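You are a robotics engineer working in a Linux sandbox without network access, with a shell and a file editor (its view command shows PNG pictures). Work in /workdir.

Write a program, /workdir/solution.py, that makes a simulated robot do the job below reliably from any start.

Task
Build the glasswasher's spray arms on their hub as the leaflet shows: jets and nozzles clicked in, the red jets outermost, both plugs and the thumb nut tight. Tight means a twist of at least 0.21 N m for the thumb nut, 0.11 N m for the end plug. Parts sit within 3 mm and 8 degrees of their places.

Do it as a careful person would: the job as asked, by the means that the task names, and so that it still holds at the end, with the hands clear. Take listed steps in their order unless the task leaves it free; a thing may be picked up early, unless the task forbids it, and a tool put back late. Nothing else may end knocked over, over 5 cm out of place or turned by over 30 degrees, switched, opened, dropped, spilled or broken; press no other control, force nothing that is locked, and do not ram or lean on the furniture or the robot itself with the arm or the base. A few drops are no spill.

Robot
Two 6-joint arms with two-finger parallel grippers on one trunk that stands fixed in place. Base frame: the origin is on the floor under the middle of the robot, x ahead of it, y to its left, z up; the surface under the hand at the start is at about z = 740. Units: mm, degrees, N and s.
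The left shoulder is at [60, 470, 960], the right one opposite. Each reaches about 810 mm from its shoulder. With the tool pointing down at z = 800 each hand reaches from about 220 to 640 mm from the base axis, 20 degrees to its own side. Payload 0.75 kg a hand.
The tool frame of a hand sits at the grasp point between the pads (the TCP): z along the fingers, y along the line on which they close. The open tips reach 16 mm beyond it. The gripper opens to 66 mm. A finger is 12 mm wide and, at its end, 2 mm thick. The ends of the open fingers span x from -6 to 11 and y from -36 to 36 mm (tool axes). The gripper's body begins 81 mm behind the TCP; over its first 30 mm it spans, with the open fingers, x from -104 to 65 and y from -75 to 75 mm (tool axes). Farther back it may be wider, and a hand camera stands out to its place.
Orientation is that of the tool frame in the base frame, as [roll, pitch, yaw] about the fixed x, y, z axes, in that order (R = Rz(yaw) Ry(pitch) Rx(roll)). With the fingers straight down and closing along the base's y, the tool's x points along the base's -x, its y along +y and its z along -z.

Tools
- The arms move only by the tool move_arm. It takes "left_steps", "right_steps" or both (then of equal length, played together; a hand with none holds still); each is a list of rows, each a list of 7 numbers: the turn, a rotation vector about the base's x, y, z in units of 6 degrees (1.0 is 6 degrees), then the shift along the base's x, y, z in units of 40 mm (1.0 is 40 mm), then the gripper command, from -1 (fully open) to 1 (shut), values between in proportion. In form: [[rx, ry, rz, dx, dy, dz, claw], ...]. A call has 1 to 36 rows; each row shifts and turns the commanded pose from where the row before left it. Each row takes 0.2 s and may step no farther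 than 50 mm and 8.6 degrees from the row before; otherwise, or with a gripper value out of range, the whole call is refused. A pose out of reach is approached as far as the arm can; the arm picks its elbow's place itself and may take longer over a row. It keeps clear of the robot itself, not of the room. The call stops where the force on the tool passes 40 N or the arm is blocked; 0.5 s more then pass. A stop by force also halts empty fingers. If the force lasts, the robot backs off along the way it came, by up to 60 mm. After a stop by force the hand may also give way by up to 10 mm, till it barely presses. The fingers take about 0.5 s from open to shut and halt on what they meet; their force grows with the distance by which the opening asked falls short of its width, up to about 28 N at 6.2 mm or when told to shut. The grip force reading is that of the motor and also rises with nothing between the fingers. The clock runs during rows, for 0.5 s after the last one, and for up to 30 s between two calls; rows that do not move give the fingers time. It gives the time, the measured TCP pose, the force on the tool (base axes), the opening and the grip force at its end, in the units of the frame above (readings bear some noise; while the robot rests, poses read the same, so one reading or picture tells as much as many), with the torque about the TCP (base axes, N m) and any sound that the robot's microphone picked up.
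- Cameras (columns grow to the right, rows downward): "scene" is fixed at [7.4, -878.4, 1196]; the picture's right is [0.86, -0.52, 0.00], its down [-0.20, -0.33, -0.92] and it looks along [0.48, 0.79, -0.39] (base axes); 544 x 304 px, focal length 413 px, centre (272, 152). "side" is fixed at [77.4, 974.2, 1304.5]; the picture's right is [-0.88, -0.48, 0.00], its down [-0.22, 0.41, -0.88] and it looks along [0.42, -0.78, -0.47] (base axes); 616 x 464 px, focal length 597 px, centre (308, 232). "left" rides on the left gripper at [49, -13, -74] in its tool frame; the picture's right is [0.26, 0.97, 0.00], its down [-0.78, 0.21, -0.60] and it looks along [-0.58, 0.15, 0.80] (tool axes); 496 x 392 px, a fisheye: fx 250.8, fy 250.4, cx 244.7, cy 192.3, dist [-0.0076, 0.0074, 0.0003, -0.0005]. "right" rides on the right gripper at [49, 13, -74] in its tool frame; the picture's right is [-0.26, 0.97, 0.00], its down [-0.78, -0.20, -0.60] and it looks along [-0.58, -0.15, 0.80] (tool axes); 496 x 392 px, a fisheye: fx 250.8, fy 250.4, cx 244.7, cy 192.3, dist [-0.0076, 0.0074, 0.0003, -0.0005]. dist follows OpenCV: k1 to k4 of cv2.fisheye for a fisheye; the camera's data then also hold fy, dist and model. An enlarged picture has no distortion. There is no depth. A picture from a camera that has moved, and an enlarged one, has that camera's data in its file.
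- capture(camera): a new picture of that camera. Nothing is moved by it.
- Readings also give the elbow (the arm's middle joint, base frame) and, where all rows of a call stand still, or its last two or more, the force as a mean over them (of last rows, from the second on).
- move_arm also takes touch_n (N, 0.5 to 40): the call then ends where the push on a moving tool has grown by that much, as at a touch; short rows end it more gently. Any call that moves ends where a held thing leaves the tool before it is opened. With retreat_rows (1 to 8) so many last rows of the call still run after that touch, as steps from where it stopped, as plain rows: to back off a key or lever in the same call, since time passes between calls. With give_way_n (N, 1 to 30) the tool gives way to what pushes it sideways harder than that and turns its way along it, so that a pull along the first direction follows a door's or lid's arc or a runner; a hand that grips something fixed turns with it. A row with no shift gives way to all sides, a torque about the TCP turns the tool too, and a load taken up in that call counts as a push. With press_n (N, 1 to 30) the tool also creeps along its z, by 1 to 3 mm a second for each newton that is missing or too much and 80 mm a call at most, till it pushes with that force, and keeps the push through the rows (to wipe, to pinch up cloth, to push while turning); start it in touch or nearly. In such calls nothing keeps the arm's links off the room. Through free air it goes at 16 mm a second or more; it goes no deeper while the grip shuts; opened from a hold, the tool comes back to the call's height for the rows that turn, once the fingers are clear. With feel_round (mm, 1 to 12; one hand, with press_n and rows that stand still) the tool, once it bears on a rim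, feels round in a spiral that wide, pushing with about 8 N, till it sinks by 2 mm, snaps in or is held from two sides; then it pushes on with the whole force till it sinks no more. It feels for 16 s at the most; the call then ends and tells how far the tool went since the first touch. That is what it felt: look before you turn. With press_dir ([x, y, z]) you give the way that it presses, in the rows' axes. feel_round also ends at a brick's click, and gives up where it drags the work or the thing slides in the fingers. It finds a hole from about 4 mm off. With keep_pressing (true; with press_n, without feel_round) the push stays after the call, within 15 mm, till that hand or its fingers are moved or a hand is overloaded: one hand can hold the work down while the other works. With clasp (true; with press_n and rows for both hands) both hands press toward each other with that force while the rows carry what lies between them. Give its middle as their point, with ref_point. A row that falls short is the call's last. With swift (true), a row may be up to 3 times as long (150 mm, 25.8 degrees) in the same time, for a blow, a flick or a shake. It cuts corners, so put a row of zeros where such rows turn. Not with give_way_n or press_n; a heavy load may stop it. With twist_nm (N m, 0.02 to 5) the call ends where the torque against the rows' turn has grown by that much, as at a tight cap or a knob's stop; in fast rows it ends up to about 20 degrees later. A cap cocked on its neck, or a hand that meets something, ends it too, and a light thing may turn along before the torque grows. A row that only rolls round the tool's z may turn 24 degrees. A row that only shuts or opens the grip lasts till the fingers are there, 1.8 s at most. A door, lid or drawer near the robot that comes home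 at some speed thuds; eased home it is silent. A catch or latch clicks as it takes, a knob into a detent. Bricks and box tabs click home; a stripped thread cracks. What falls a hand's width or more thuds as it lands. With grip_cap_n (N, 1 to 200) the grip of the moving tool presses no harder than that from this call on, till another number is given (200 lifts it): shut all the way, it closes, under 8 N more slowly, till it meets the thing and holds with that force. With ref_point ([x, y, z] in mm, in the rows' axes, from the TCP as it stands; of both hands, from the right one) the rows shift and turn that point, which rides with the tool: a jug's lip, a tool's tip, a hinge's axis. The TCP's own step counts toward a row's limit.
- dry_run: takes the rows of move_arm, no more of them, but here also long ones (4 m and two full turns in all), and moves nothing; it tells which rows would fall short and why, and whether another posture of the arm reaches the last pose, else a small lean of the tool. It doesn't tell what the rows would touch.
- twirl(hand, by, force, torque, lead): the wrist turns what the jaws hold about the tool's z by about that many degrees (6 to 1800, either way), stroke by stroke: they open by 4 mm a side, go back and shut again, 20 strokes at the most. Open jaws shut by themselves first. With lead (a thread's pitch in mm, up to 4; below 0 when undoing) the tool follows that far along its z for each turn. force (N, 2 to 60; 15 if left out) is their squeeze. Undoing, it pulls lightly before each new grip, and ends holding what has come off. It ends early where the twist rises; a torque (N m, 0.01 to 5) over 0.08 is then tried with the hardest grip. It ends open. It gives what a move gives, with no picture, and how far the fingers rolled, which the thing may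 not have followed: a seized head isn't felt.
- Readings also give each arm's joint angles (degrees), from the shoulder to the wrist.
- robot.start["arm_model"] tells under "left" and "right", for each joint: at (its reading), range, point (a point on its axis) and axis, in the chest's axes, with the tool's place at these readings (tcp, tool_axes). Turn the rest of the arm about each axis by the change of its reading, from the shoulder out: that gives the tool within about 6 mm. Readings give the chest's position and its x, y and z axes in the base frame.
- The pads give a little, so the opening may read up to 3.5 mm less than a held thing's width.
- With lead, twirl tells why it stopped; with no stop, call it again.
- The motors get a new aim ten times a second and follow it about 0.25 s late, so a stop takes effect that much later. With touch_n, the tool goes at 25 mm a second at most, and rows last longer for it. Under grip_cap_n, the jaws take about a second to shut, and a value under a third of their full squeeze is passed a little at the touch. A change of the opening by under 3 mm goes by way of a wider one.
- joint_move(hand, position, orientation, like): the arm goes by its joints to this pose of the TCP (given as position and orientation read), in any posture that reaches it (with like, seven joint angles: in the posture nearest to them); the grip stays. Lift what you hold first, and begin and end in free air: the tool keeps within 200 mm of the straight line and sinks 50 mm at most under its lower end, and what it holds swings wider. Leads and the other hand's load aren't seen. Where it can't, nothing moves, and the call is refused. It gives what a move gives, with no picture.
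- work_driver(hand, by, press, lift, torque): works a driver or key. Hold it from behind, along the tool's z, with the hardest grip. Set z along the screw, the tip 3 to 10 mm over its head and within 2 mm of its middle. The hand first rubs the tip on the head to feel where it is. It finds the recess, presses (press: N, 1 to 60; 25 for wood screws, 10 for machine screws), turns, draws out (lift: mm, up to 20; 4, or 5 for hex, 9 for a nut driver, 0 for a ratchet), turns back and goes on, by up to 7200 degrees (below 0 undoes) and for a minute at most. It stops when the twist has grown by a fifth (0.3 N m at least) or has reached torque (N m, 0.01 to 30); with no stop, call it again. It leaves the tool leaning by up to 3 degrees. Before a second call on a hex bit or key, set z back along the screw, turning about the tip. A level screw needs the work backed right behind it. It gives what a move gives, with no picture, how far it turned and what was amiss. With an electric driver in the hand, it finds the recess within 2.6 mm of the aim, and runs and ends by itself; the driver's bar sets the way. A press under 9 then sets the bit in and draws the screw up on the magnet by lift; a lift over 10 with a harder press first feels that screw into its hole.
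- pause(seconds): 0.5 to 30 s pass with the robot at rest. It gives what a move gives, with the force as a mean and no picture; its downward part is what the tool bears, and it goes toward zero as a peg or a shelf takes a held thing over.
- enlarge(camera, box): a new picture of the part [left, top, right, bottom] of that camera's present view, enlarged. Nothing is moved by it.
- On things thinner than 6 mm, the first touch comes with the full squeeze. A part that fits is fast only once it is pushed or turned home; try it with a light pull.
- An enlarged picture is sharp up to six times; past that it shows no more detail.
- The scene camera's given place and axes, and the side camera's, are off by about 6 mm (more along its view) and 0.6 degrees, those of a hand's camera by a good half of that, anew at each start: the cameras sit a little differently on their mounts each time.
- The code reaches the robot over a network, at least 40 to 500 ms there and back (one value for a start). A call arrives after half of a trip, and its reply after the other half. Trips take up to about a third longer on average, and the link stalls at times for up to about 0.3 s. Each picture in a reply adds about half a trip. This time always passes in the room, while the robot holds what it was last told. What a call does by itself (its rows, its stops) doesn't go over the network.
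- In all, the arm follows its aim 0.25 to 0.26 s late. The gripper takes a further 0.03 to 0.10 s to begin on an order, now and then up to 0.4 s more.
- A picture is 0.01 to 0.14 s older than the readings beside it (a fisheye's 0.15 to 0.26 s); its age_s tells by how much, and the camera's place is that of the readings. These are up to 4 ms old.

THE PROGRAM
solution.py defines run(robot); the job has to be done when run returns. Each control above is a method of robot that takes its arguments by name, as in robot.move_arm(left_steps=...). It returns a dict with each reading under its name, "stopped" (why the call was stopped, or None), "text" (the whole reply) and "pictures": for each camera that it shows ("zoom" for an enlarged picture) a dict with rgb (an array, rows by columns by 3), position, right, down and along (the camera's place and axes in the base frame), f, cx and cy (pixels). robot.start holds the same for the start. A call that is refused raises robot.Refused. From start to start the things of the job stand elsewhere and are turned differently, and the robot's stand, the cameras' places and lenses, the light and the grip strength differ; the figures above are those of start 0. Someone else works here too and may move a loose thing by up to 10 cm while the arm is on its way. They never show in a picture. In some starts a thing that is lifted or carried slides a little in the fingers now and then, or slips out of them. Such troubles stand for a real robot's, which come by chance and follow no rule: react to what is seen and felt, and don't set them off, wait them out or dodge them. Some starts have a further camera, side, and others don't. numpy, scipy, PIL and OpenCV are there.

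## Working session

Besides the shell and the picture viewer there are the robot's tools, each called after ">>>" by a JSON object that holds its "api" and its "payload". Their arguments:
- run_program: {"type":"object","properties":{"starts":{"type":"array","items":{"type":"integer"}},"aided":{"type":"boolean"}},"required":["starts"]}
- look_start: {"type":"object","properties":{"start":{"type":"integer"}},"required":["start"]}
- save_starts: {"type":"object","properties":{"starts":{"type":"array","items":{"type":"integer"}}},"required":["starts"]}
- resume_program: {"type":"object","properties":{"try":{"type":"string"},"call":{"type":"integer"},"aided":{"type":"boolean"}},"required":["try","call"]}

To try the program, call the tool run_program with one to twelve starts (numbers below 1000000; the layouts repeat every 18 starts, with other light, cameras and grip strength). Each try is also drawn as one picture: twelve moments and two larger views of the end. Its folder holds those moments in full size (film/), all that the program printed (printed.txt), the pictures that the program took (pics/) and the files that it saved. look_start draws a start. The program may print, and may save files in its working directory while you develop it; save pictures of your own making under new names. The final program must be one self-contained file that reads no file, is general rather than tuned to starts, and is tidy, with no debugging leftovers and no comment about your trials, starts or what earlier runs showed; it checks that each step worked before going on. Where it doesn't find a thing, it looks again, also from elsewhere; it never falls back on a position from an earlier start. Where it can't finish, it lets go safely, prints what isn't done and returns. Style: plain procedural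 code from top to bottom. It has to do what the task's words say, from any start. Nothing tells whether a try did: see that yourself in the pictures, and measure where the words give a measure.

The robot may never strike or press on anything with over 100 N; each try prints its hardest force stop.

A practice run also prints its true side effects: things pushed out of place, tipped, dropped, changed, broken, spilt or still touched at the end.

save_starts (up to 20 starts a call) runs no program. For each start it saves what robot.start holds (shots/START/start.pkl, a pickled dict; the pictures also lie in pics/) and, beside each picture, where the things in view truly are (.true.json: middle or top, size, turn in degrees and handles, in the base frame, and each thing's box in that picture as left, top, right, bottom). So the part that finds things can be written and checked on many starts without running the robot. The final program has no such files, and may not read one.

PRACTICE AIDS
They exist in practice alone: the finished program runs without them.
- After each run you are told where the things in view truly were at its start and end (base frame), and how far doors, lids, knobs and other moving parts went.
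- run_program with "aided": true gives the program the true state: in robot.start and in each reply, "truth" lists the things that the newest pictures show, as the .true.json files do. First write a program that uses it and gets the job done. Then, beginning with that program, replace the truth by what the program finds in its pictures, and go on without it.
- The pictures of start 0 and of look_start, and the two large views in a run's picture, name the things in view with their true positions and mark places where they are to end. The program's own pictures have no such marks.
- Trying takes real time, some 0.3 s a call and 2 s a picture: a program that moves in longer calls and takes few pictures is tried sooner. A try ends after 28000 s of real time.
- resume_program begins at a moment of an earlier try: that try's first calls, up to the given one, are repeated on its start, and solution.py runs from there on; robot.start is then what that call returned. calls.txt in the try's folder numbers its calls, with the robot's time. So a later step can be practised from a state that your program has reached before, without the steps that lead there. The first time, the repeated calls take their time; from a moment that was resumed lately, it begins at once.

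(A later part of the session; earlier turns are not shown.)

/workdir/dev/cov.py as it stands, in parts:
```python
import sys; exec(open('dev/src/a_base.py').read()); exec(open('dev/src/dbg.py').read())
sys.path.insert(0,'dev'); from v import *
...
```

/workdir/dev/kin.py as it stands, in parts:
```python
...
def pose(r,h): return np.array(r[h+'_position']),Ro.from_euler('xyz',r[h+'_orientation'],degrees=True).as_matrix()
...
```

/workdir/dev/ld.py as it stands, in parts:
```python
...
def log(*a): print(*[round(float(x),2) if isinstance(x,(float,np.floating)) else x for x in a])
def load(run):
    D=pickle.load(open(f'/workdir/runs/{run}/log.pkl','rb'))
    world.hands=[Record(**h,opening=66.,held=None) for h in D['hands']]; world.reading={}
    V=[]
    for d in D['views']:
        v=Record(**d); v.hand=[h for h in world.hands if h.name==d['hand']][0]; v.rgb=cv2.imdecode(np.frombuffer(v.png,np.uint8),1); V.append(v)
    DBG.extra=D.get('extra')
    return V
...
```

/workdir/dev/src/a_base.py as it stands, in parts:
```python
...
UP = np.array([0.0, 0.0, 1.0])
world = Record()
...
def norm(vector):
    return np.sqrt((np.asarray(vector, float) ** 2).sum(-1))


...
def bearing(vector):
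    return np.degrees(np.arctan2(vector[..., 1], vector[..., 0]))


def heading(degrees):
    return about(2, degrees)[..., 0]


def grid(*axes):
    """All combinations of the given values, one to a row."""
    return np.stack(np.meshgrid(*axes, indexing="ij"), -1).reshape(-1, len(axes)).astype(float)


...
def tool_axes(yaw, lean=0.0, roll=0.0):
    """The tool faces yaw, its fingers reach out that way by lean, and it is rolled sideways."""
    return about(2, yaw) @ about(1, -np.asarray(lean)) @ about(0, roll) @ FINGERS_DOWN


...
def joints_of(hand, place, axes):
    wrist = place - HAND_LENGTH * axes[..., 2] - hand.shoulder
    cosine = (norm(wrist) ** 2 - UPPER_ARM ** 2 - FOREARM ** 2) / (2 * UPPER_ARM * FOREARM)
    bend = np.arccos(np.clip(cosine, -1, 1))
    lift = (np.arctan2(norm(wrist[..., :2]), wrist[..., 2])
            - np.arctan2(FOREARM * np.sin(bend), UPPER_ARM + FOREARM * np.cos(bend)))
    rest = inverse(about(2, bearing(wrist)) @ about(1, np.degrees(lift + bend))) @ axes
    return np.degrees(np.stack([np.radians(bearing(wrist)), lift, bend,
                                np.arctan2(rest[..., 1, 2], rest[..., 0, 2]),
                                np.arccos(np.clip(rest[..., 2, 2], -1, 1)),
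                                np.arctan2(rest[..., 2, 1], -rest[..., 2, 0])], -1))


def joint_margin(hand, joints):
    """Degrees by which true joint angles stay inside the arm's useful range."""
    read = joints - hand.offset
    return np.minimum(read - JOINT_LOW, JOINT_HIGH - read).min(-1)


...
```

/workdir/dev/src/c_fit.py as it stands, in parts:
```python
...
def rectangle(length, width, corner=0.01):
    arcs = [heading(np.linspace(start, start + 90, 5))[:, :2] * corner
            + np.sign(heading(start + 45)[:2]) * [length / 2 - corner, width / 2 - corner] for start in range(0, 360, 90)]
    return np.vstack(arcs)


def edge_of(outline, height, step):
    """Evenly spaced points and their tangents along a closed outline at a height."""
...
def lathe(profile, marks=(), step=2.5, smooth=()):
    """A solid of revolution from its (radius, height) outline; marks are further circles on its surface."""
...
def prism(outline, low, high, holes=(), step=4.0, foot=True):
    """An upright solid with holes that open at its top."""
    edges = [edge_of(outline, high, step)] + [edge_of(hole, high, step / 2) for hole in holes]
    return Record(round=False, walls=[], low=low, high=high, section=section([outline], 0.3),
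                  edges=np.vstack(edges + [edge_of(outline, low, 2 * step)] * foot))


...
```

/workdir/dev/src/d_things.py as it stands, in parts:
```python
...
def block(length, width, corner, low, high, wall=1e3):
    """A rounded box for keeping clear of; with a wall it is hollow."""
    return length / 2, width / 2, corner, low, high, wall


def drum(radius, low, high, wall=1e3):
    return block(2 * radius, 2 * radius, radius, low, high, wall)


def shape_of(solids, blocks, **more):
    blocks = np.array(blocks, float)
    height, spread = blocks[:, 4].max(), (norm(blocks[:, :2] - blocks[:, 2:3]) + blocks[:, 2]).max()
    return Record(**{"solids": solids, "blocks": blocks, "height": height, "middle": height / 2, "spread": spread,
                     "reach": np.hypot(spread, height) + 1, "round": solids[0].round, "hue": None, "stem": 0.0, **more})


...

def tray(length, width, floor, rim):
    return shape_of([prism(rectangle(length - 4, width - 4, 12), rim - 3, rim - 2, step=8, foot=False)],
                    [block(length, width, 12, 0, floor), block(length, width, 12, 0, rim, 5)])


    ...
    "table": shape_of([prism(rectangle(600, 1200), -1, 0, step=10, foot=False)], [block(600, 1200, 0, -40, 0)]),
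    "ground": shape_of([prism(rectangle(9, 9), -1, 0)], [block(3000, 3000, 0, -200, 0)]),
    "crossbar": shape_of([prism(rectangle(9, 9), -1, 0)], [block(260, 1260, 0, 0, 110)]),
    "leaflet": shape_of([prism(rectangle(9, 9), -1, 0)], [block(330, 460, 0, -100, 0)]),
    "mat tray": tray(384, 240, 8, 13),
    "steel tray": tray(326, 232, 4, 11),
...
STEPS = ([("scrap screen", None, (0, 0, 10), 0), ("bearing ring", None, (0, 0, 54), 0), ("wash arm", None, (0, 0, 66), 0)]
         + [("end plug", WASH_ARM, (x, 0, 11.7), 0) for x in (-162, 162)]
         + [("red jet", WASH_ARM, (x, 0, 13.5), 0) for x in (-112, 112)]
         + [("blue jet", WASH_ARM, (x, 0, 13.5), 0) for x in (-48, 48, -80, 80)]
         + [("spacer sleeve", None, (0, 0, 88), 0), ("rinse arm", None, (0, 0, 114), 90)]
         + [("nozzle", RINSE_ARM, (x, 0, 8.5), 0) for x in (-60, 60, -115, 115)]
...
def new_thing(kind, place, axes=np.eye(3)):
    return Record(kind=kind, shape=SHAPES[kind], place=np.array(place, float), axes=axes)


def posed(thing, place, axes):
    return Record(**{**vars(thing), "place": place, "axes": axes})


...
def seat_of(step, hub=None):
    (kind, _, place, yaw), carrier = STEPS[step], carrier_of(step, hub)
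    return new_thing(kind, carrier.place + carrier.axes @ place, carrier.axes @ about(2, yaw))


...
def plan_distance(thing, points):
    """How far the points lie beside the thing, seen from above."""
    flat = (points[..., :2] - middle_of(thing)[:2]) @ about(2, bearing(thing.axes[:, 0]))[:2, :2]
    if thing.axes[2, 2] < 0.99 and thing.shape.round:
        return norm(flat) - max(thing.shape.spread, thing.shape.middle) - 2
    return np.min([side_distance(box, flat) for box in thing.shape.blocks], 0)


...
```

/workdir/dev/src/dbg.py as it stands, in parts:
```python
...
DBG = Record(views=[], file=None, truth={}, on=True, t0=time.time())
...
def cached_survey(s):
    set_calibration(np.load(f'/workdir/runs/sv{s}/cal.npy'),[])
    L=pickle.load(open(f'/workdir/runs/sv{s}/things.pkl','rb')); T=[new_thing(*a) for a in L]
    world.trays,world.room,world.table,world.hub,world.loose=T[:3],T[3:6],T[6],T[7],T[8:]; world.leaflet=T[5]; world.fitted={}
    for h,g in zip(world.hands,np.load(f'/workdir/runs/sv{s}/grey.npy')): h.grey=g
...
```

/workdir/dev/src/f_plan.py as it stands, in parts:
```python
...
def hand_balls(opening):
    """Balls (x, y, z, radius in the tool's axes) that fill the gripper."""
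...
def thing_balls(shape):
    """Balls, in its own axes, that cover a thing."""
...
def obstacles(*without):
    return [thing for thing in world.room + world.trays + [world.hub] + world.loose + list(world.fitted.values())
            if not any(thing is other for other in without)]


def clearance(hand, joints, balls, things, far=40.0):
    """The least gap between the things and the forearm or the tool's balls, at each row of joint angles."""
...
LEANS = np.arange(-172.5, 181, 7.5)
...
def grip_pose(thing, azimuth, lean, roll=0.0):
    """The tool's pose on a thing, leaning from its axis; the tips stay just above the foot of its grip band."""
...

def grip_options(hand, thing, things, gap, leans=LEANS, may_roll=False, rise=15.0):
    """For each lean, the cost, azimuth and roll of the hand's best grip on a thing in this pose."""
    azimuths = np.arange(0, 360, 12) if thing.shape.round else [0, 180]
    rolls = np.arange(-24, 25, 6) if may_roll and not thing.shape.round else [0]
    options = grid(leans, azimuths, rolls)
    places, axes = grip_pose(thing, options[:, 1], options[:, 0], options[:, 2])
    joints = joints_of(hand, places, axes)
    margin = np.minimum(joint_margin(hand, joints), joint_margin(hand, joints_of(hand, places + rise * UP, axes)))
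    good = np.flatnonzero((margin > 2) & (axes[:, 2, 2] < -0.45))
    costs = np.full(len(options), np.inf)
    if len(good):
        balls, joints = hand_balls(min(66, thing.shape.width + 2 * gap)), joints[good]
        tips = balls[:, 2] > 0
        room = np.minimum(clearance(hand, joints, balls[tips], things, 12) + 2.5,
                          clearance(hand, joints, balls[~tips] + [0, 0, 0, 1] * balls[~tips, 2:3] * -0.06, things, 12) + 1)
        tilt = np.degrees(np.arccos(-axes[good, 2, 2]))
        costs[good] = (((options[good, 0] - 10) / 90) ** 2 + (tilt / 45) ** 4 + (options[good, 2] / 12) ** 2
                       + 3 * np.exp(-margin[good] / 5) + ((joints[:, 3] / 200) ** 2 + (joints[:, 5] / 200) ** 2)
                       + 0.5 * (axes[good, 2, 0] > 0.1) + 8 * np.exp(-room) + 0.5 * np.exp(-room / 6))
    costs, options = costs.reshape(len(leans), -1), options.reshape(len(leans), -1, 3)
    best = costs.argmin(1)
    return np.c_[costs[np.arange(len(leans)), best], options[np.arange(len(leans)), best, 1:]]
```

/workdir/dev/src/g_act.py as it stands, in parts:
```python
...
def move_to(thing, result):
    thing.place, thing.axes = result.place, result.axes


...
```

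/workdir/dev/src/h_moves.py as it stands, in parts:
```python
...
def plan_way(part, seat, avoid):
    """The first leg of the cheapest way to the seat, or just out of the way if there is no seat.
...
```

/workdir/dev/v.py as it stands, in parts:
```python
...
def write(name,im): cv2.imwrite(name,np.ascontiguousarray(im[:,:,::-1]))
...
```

```bash
cd /workdir; python3 - <<'EOF'
s=open('dev/src/f_plan.py').read()
s=s.replace("tilt = np.degrees(np.arccos(-axes[good, 2, 2]))","tilt = tilt_of(-axes[good, :, 2])")
i=s.index('def grip_options')
s=s[:i]+'''def grip_costs(hand, thing, options, things, gap, rise=15.0):
    """What each grip (lean, azimuth, roll) on a thing costs: awkward postures and narrow room cost more."""
    places, axes = grip_pose(thing, options[:, 1], options[:, 0], options[:, 2])
    joints, tilt = joints_of(hand, places, axes), tilt_of(-axes[..., 2])
    margin = np.minimum(joint_margin(hand, joints), joint_margin(hand, joints_of(hand, places + rise * UP, axes)))
    good = (margin > 2) & (tilt < 63)
    costs = np.full(len(options), np.inf)
    if good.any():
        balls = hand_balls(min(66, thing.shape.width + 2 * gap))
        balls[:, 3] += np.interp(balls[:, 2], [-90, 0, 10], [4, -1, -2.5])
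        room = clearance(hand, joints[good], balls, things, 15)
        costs[good] = 8 * np.exp(-room) + 0.5 * np.exp(-room / 6)
    return (costs + ((options[:, 0] - 10) / 90) ** 2 + (tilt / 45) ** 4 + (options[:, 2] / 12) ** 2 + 0.5 * (axes[:, 2, 0] > 0.1)
            + 3 * np.exp(-np.maximum(margin, 0) / 5) + (joints[:, 3] / 200) ** 2 + (joints[:, 5] / 200) ** 2)


def grip_options(hand, thing, things, gap, may_roll=False):
    """For each lean, the cost, azimuth and roll of the hand's best grip on a thing in this pose."""
    options = grid(LEANS, np.arange(0, 360, 12 if thing.shape.round else 180),
                   np.arange(-24, 25, 6) if may_roll and not thing.shape.round else [0])
    costs = grip_costs(hand, thing, options, things, gap).reshape(len(LEANS), -1)
    return np.c_[costs.min(1), options.reshape(len(LEANS), -1, 3)[np.arange(len(LEANS)), costs.argmin(1), 1:]]


'''
open('dev/src/f_plan.py','w').write(s)
s=open('dev/src/a_base.py').read()
s=s.replace('''def heading(degrees):''','''def angle_between(first, second):
    return np.degrees(np.arccos(np.clip((first * second).sum(-1), -1, 1)))


def tilt_of(direction):
    return angle_between(direction, UP)


def heading(degrees):''')
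s=s.replace("np.arccos(np.clip(rest[..., 2, 2], -1, 1)),","np.radians(tilt_of(rest[..., 2])),")
open('dev/src/a_base.py','w').write(s)
s=open('dev/src/d_things.py').read()
s=s.replace('''def tray(length''','''def space(length, width, low, high):
    """A box that is only kept clear of."""
    return shape_of([prism(rectangle(9, 9), low, high)], [block(length, width, 0, low, high)])


def tray(length''')
s=s.replace('''    "ground": shape_of([prism(rectangle(9, 9), -1, 0)], [block(3000, 3000, 0, -200, 0)]),
    "crossbar": shape_of([prism(rectangle(9, 9), -1, 0)], [block(260, 1260, 0, 0, 110)]),
    "leaflet": shape_of([prism(rectangle(9, 9), -1, 0)], [block(330, 460, 0, -100, 0)]),
''','''    "ground": space(3000, 3000, -200, 0),
    "crossbar": space(260, 1260, 0, 110),
    "leaflet": space(330, 460, -100, 0),
    "round the plate": space(224, 164, 0, 1),
    "under the wash arm": space(400, 96, 0, 1),
    "under the rinse arm": space(76, 310, 0, 1),
    "boss": shape_of([lathe([(0, 10), (18, 10), (18, 48), (0, 48)])], [drum(18, 10, 54)], width=36, band=(16, 30)),
''')
open('dev/src/d_things.py','w').write(s)
EOF
cat > dev/src/i_hub.py <<'EOF'
# ---------------------------------------------------------------- a site for the hub

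def keep_out(site):
    """The areas that have to be free for sliding the hub to a site and for building on it there."""
    way = np.linspace(world.hub.place, site, int(norm(site - world.hub.place) / 25) + 2)
    return ([new_thing("round the plate", place, world.hub.axes) for place in way]
            + [new_thing(kind, site, world.hub.axes) for kind in ("under the wash arm", "under the rinse arm")])


def in_the_way(areas):
    def intrudes(part):
        balls = thing_balls(part.shape)
        return any((plan_distance(area, part.place + balls[:, :3] @ part.axes.T) < balls[:, 3]).any() for area in areas)

    return [part for part in world.loose if intrudes(part)]


def site_costs(sites):
    """How awkward it is to build at each site; the plugs and the nut need a hand straight above them."""
    def reach(offsets):
        points = sites[:, None] + np.array(offsets) @ world.hub.axes.T
        return np.min([norm((points - hand.shoulder)[..., :2]) for hand in world.hands], 0).max(1)

    rim = sites[:, None] + edge_of(rectangle(200, 140), 0, 20)[:, :3] @ world.hub.axes.T
    shift = norm(sites - world.hub.place)
    free = ((np.min([plan_distance(tray, rim).min(1) for tray in world.trays], 0) > 18)
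            & (plan_distance(world.table, rim).max(1) < -12)
            & (sites[:, 0] - np.abs(world.hub.axes[0, :2] * [162, 129]).max() > 235))
    screws, nozzles = np.maximum(reach([(162, 0, 0), (-162, 0, 0)]), reach([(0, 0, 0)]) + 8), reach([(0, 115, 0), (0, -115, 0)])
    return (np.where(free | (shift < 1), 0, np.inf) + (np.maximum(screws - 540, 0) / 22) ** 2
            + (np.maximum(nozzles - 620, 0) / 35) ** 2 + shift / 400 + 1.5 * (shift > 1))


def choose_site():
    sites = np.vstack([world.hub.place, grid(np.arange(320, 600, 10), np.arange(-450, 451, 10), [world.hub.place[2]])])
    costs, best = site_costs(sites), (np.inf, world.hub.place)
    big = [(step, part, np.array([grip_options(hand, part, obstacles(part), 4, True)[:, 0] for hand in world.hands]))
           for step in (0, WASH_ARM, RINSE_ARM) for part in world.loose if part.kind == STEPS[step][0]]
    for _ in range(25):
        index = costs.argmin()
        if costs[index] >= best[0]:
            break
        site, hub = sites[index], posed(world.hub, sites[index], world.hub.axes)
        cost = costs[index] + sum(0.6 if part.shape.round else 2 for part in in_the_way(keep_out(site)))
        for step, part, take in big:
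            give = np.array([grip_options(hand, seat_of(step, hub), world.room + [hub], 3)[:, 0] for hand in world.hands])
            cost += min((take + give).min() - take.min(), give.min() + 4) / 1.5
        best = min(best, (cost, site), key=lambda option: option[0])
        costs[(norm(sites - site) < 28) & (np.arange(len(sites)) > 0)], costs[index] = np.inf, np.inf
    log("site", best, site_costs(best[1][None]))  #DBG
    return best[1]


def plan_slide(site):
    """The hand, its grip on the boss, and the place on the way to the site up to which that grip serves."""
    options, best = grid(LEANS[np.abs(LEANS) < 60], np.arange(0, 360, 12), [0]), Record(cost=np.inf)
    for hand in world.hands:
        worst = np.zeros(len(options))
        for share in np.linspace(0, 1, 7):
            place = world.hub.place + share * (site - world.hub.place)
            things = obstacles(world.hub) + [posed(world.hub, place, world.hub.axes)]
            worst = np.maximum(worst, grip_costs(hand, new_thing("boss", place), options, things, 7, 30))
            if share and worst.min() + 12 * (1 - share) < best.cost:
                best = Record(cost=worst.min() + 12 * (1 - share), hand=hand, grip=options[worst.argmin()], goal=place)
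    return best


EOF
cat > dev/t_x.py <<'EOF'
exec(open('dev/ld.py').read())
L=log
for s in map(int,sys.argv[1].split(',')):
    load(f'sv{s}'); cached_survey(s); t0=time.time(); log=lambda *a:0; site=choose_site(); o=f'{s} {world.hub.place[:2].round()} {bearing(world.hub.axes[:,0]):.0f} -> {site[:2].round()} c{site_costs(site[None])[0]:.1f} '; av=keep_out(site)
    for part in in_the_way(av):
        leg=plan_way(part,None,av); o+=f'{part.kind[:4]}:{leg.cost:.0f} '
        if np.isfinite(leg.cost): move_to(part,leg.goal)
    while norm(site-world.hub.place)>5:
        b=plan_slide(site); o+=f'| slide {b.cost:.1f} '
        if not np.isfinite(b.cost): break
        o+=f'{b.hand.name[0]} {b.grip[0]} '; world.hub.place=b.goal
    world.hub.place=site; av=keep_out(site); o+='\n    '
    for step in range(len(STEPS)):
      for k in range(3):
        seat=seat_of(step)
        leg,part=min(((plan_way(p,seat,av),p) for p in world.loose if p.kind==seat.kind),key=lambda a:a[0].cost)
        o+=f"{leg.hand.name[0]}{leg.lean:.0f}:{leg.cost:.0f}"
        if leg.goal is seat or not np.isfinite(leg.cost): break
        move_to(part,leg.goal); o+='>'
      o+=' '; world.loose=[t for t in world.loose if t is not part]; world.fitted[step]=seat
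    print(o,'t%.0f'%(time.time()-t0),flush=True)
EOF
cp dev/t_x.py dev/t_plan.py; (OMP_NUM_THREADS=1 python3 dev/t_plan.py 0,1,2,3,4,5,6,7,8 > /tmp/a & OMP_NUM_THREADS=1 python3 dev/t_plan.py 9,10,11,12,13,14,15,16,17 >/tmp/b; wait); cat /tmp/a /tmp/b
```

```text
0 [501. 116.] 77 -> [390.  70.] c1.8 thru:1 blue:1 blue:1 | slide 2.1 l 45.0 
    r30:1 l22:2 l8:0 r8:0 r22:7>l30:2 r15:1 r22:7>l15:1 r15:1 l15:1 l15:1 r38:5 l0:0 l8:2 r30:2 r15:1 r38:2 l-172:inf l0:1 r22:1  t2
1 [546.  -1.] 89 -> [400. -30.] c3.2 red :1 blue:1 | slide 2.2 l 45.0 
    r30:1 l30:1 l15:0 r8:0 r38:2 r15:1 r22:1 r15:1 r15:1 r0:1 r22:1 l15:0 l22:1 r15:1 r0:1 r30:1 l-172:inf l15:1 r8:0  t1
2 [ 558. -206.] 8 -> [ 400. -260.] c2.2 thum:1 nozz:0 | slide 2.2 r 45.0 
    r30:2 r22:1 l-172:inf r0:0 r0:0 r15:1 r15:1 r15:1 r0:1 r22:1 r0:1 l15:4>r8:0 l30:10>r0:1 r15:1 r15:1 r15:1 r0:1 l0:5>r15:1 r15:0  t3
3 [451.  24.] 96 -> [370.  70.] c1.7 | slide 2.1 l 45.0 
    r30:1 l22:2 l8:0 r0:0 l38:4 r15:1 r38:4 r15:1 r30:2 r15:1 r30:3 l15:0 l0:1 r30:1 r15:1 r38:2 r15:1 l15:2 l45:4  t1
4 [501.  57.] 88 -> [501.  57.] c15.4 wash:inf blue:0 
    r38:3 l30:2 l-172:inf r8:0 r0:4>l15:0 r15:1 r15:5>l15:1 r22:1 l15:1 r15:1 l22:1 l15:0 l15:2 l22:1 r22:1 r8:6>l38:2 r22:1 l15:1 r38:2  t3
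5 [438. 168.] 92 -> [390.  80.] c1.7 red :1 end :1 | slide 2.1 l 45.0 
    r30:1 l30:2 l30:7 r8:0 l15:0 l15:1 r0:5>l15:1 r15:1 l22:1 r15:1 r38:4 l0:0 l0:2 r30:2 r15:1 r38:3 r22:1 l15:1 l52:6  t2
6 [560. 150.] 157 -> [430. 190.] c15.9 wash:inf | slide 2.2 l 45.0 
    l-172:inf l22:4 l8:0 r8:4>l22:0 l-172:inf l15:1 r8:4>l15:1 l22:1 l30:2 l30:2 r8:4>l15:1 l8:0 l0:2 l22:1 r38:2 r15:5>l15:1 r45:6 l0:9 l-172:inf  t3
7 [571.  48.] 107 -> [430.  60.] c2.9 spac:1 blue:1 nozz:1 | slide 2.2 l 45.0 
    r30:1 l22:1 l8:0 r8:0 l15:0 r15:1 r45:4 l15:1 r30:2 r15:1 r38:4 l8:0 l8:1 l15:1 r15:1 r0:5>l30:2 r30:2 l15:1 r22:1  t2
8 [503. 171.] 85 -> [503. 171.] c16.9 wash:inf spac:0 
    r15:5>l30:1 l22:1 l-172:inf r22:1 l-172:inf r30:2 r8:4>l15:1 l30:3 r8:4>l15:1 r38:3 r15:4>l15:1 l0:0 l8:2 l22:1 r8:4>l15:1 r38:7>l22:1 l38:211912977070 l0:2 l22:1  t5
9 [579.  85.] 178 -> [400. 200.] c4.2 wash:1 rins:1 spac:1 nozz:0 nozz:1 end :1 | slide 2.3 l 45.0 
    r15:6>l30:2 l22:1 l0:0 l22:0 l30:1 r0:5>l15:1 r38:3 l15:1 r45:5 r8:4>l15:1 r45:4 l8:0 l0:1 l15:1 l15:1 r0:4>l15:1 r30:1 l0:1 r15:4>l15:0  t4
10 [572. 139.] 130 -> [390. 250.] c2.4 spac:1 thru:1 nozz:1 bear:1 | slide 2.3 l 45.0 
    r38:10>l30:2 l22:1 l8:0 l15:0 r8:4>l8:0 r0:4>l15:1 r0:4>l15:1 l15:1 l22:1 r15:4>l15:1 r-45:12>l15:1 l8:0 l0:1 l15:1 r8:4>l15:1 r0:4>l15:1 r38:3 l15:1 l8:0  t3
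11 [569.  53.] 56 -> [390.  50.] c2.0 wash:2 end :1 | slide 2.2 l 45.0 
    r30:1 l22:1 l8:0 r8:0 r45:10>l0:0 r0:1 r-45:9 r15:1 r30:2 r0:1 l-172:inf l8:0 l8:0 r15:1 r22:1 r22:1 r38:2 l22:1 r22:1  t3
12 [500. 145.] 89 -> [410.  70.] c1.8 red :1 red :1 blue:1 blue:1 | slide 2.1 l 45.0 
    r30:1 l22:4 l8:0 r0:0 r8:4>l15:0 r15:1 l15:1 l15:1 l0:1 r15:1 l38:3 l8:0 l8:4 l22:1 r15:1 l38:2 r45:5 l15:1 r38:3  t2
13 [553. 145.] 54 -> [430. 120.] c1.8 red :1 blue:1 nozz:1 nozz:1 | slide 2.1 l 45.0 
    r38:4 l22:2 l8:0 r0:0 r0:8>l38:3 l15:1 r0:8>l38:3 l0:1 l-22:5 r15:1 r38:10>l30:3 l8:0 l8:2 r38:2 r38:2 r38:2 l38:3 l8:1 l-172:inf  t2
14 [536.  19.] 4 -> [ 400. -170.] c7.4 blue:1 blue:1 blue:1 nozz:1 end :1 | slide 2.6 r 45.0 
    r30:2 l45:5 l-172:inf r0:0 r15:1 r15:1 r22:1 r15:1 r15:1 r15:1 r60:11 l45:4 l-45:8 r15:1 r15:1 r0:1 r0:1 r22:1 r0:0  t3
15 [451. -50.] 18 -> [390.  90.] c6.1 wash:2 spac:1 bear:2 | slide 2.0 r 45.0 
    r30:2 l22:1 l0:0 r8:0 r22:5>l15:0 r15:1 r8:4>l15:1 r22:1 r38:3 r15:1 r38:5 l8:0 l15:1 r15:1 r38:2 r15:1 r45:4 l0:1 r45:5  t2
16 [ 475. -293.] 62 -> [ 440. -320.] c1.6 wash:1 red :1 nozz:1 | slide 2.1 r 45.0 
    r30:2 r22:4 r15:0 r0:0 r0:0 r15:1 r15:1 r15:1 r15:1 r15:1 r15:1 l0:4>r15:0 l22:13>r30:4 r15:1 r15:1 r22:1 r8:2 l22:5>r8:1 r15:0  t3
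17 [ 560. -185.] 109 -> [ 380. -120.] c2.0 red :0 blue:1 | slide 2.1 r 45.0 
    r30:2 l30:1 l30:1 r8:0 r0:1 r0:1 r15:1 r15:1 r15:1 r15:1 r15:1 l30:1 l-172:inf r15:1 r0:1 r22:1 r15:1 l30:2 r0:0  t2/workdir/dev/src/i_hub.py:47: RuntimeWarning: invalid value encountered in scalar subtract
  cost += min((take + give).min() - take.min(), give.min() + 4) / 1.5
```

```bash
cd /workdir; cat > dev/t_x.py <<'EOF'
exec(open('dev/ld.py').read())
for s in range(18):
    load(f'sv{s}'); cached_survey(s); o=f'{s}: '
    for p in world.loose:
        C=np.array([grip_options(h,p,obstacles(p),4,True) for h in world.hands]); c=C[...,0]
        if c.min()>2.5:
            i,j=np.unravel_index(c.argmin(),c.shape); d=min(norm((p.place-h.shoulder)[:2]) for h in world.hands)
            o+=f'{p.kind} {p.place[:2].round()} d{d:.0f} c{c.min():.1f} l{LEANS[j]} r{C[i,j,2]}; '
    print(o)
h=world.hands[1]
for d in (690,710,730,750,770):
    print(d,[(l,joints_of(h,np.array([60+d-8,-470,760.]),tool_axes(0,l))[[1,2,4]].round().astype(int).tolist()) for l in (30,37,45,52,60)])
import pickle; S=pickle.load(open('shots/0/start.pkl','rb')); print(S['arm_model']['right']['range'],S['arm_model']['right']['at'])
EOF
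python3 dev/t_x.py
```

```text
0: nozzle [ 686. -118.] d718 cinf l-172.5 r0.0; 
1: nozzle [ 698. -136.] d720 cinf l-172.5 r0.0; 
2: 
3: thumb nut [626.  60.] d699 c2.7 l45.0 r0.0; 
4: wash arm [645.  61.] d713 cinf l-172.5 r-24.0; 
5: wash arm [653. 160.] d669 c6.0 l37.5 r18.0; 
6: thumb nut [664. -80.] d719 cinf l-172.5 r0.0; thrust washer [426. 496.] d367 c8.5 l0.0 r0.0; nozzle [ 684. -132.] d710 c4.4 l45.0 r0.0; bearing ring [538. 512.] d480 c3.4 l7.5 r0.0; end plug [ 736. -212.] d724 cinf l-172.5 r0.0; 
7: 
8: wash arm [661. 128.] d691 cinf l-172.5 r-24.0; end plug [ 712. -154.] d725 cinf l-172.5 r0.0; 
9: 
10: blue jet [664. -90.] d714 c442.3 l-45.0 r0.0; 
11: blue jet [ 716. -172.] d721 cinf l-172.5 r0.0; 
12: rinse arm [513. 469.] d453 c3.4 l7.5 r0.0; nozzle [626. -56.] d701 c2.7 l45.0 r0.0; bearing ring [680. 542.] d624 c3.7 l22.5 r0.0; 
13: thumb nut [626. -32.] d716 cinf l-172.5 r0.0; 
14: 
15: thumb nut [650. -76.] d709 c3.2 l45.0 r0.0; 
16: rinse arm [462.  94.] d551 c3.6 l22.5 r0.0; bearing ring [435.  -4.] d598 c3.6 l22.5 r0.0; 
17: 
690 [(30, [77, 32, 41]), (37, [73, 43, 27]), (45, [70, 52, 12]), (52, [70, 58, 0]), (60, [70, 62, 13])]
710 [(30, [87, 12, 51]), (37, [78, 32, 33]), (45, [75, 43, 17]), (52, [73, 50, 5]), (60, [74, 55, 8])]
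730 [(30, [92, 0, 58]), (37, [88, 11, 43]), (45, [80, 31, 23]), (52, [78, 40, 10]), (60, [78, 46, 4])]
750 [(30, [92, 0, 58]), (37, [94, 0, 49]), (45, [90, 10, 34]), (52, [84, 27, 17]), (60, [83, 35, 2])]
770 [(30, [92, 0, 58]), (37, [94, 0, 49]), (45, [95, 0, 40]), (52, [97, 0, 31]), (60, [90, 19, 11])]
[[-175.0, 175.0], [-104.0, 70.0], [0.0, 0.0], [2.0, 178.0], [-175.0, 175.0], [-105.0, 126.0], [-175.0, 175.0]] [51.26, 13.03, 0.0, 82.49, 0.0, 85.77, 50.86]
```

```bash
cd /workdir && wc -l dev/src/*.py dev/*.py && cat dev/mk.sh
```

```text
   348 dev/src/a_base.py
    63 dev/src/b_calib.py
   217 dev/src/c_fit.py
   156 dev/src/d_things.py
    64 dev/src/dbg.py
   167 dev/src/e_find.py
   120 dev/src/f_plan.py
    78 dev/src/g_act.py
    70 dev/src/h_moves.py
    67 dev/src/i_hub.py
    86 dev/ba.py
    33 dev/ba2.py
    32 dev/ba3.py
    17 dev/cov.py
    27 dev/e1.py
    38 dev/e2.py
    24 dev/e3.py
    37 dev/e4.py
    34 dev/e5.py
    47 dev/e6.py
    22 dev/err0.py
    24 dev/fr.py
    26 dev/kin.py
    63 dev/ld.py
    42 dev/lib0.py
    11 dev/mnt.py
    22 dev/mont.py
    11 dev/s.py
    11 dev/t_all.py
    16 dev/t_cal.py
    18 dev/t_cal2.py
    33 dev/t_cal3.py
    24 dev/t_dim.py
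    32 dev/t_dim2.py
    47 dev/t_fin.py
    10 dev/t_find.py
     6 dev/t_m.py
     9 dev/t_o.py
    21 dev/t_plan.py
    13 dev/t_x.py
    18 dev/v.py
    15 dev/x1.py
    28 dev/x2.py
    63 dev/x3.py
  2310 total
#!/bin/bash
# mk.sh X : solution = sources + dbg + dev/X.py
cd /workdir; cat dev/src/[a-y]_*.py dev/src/dbg.py dev/$1.py > solution.py; python3 -m py_compile solution.py && wc -l solution.py
```

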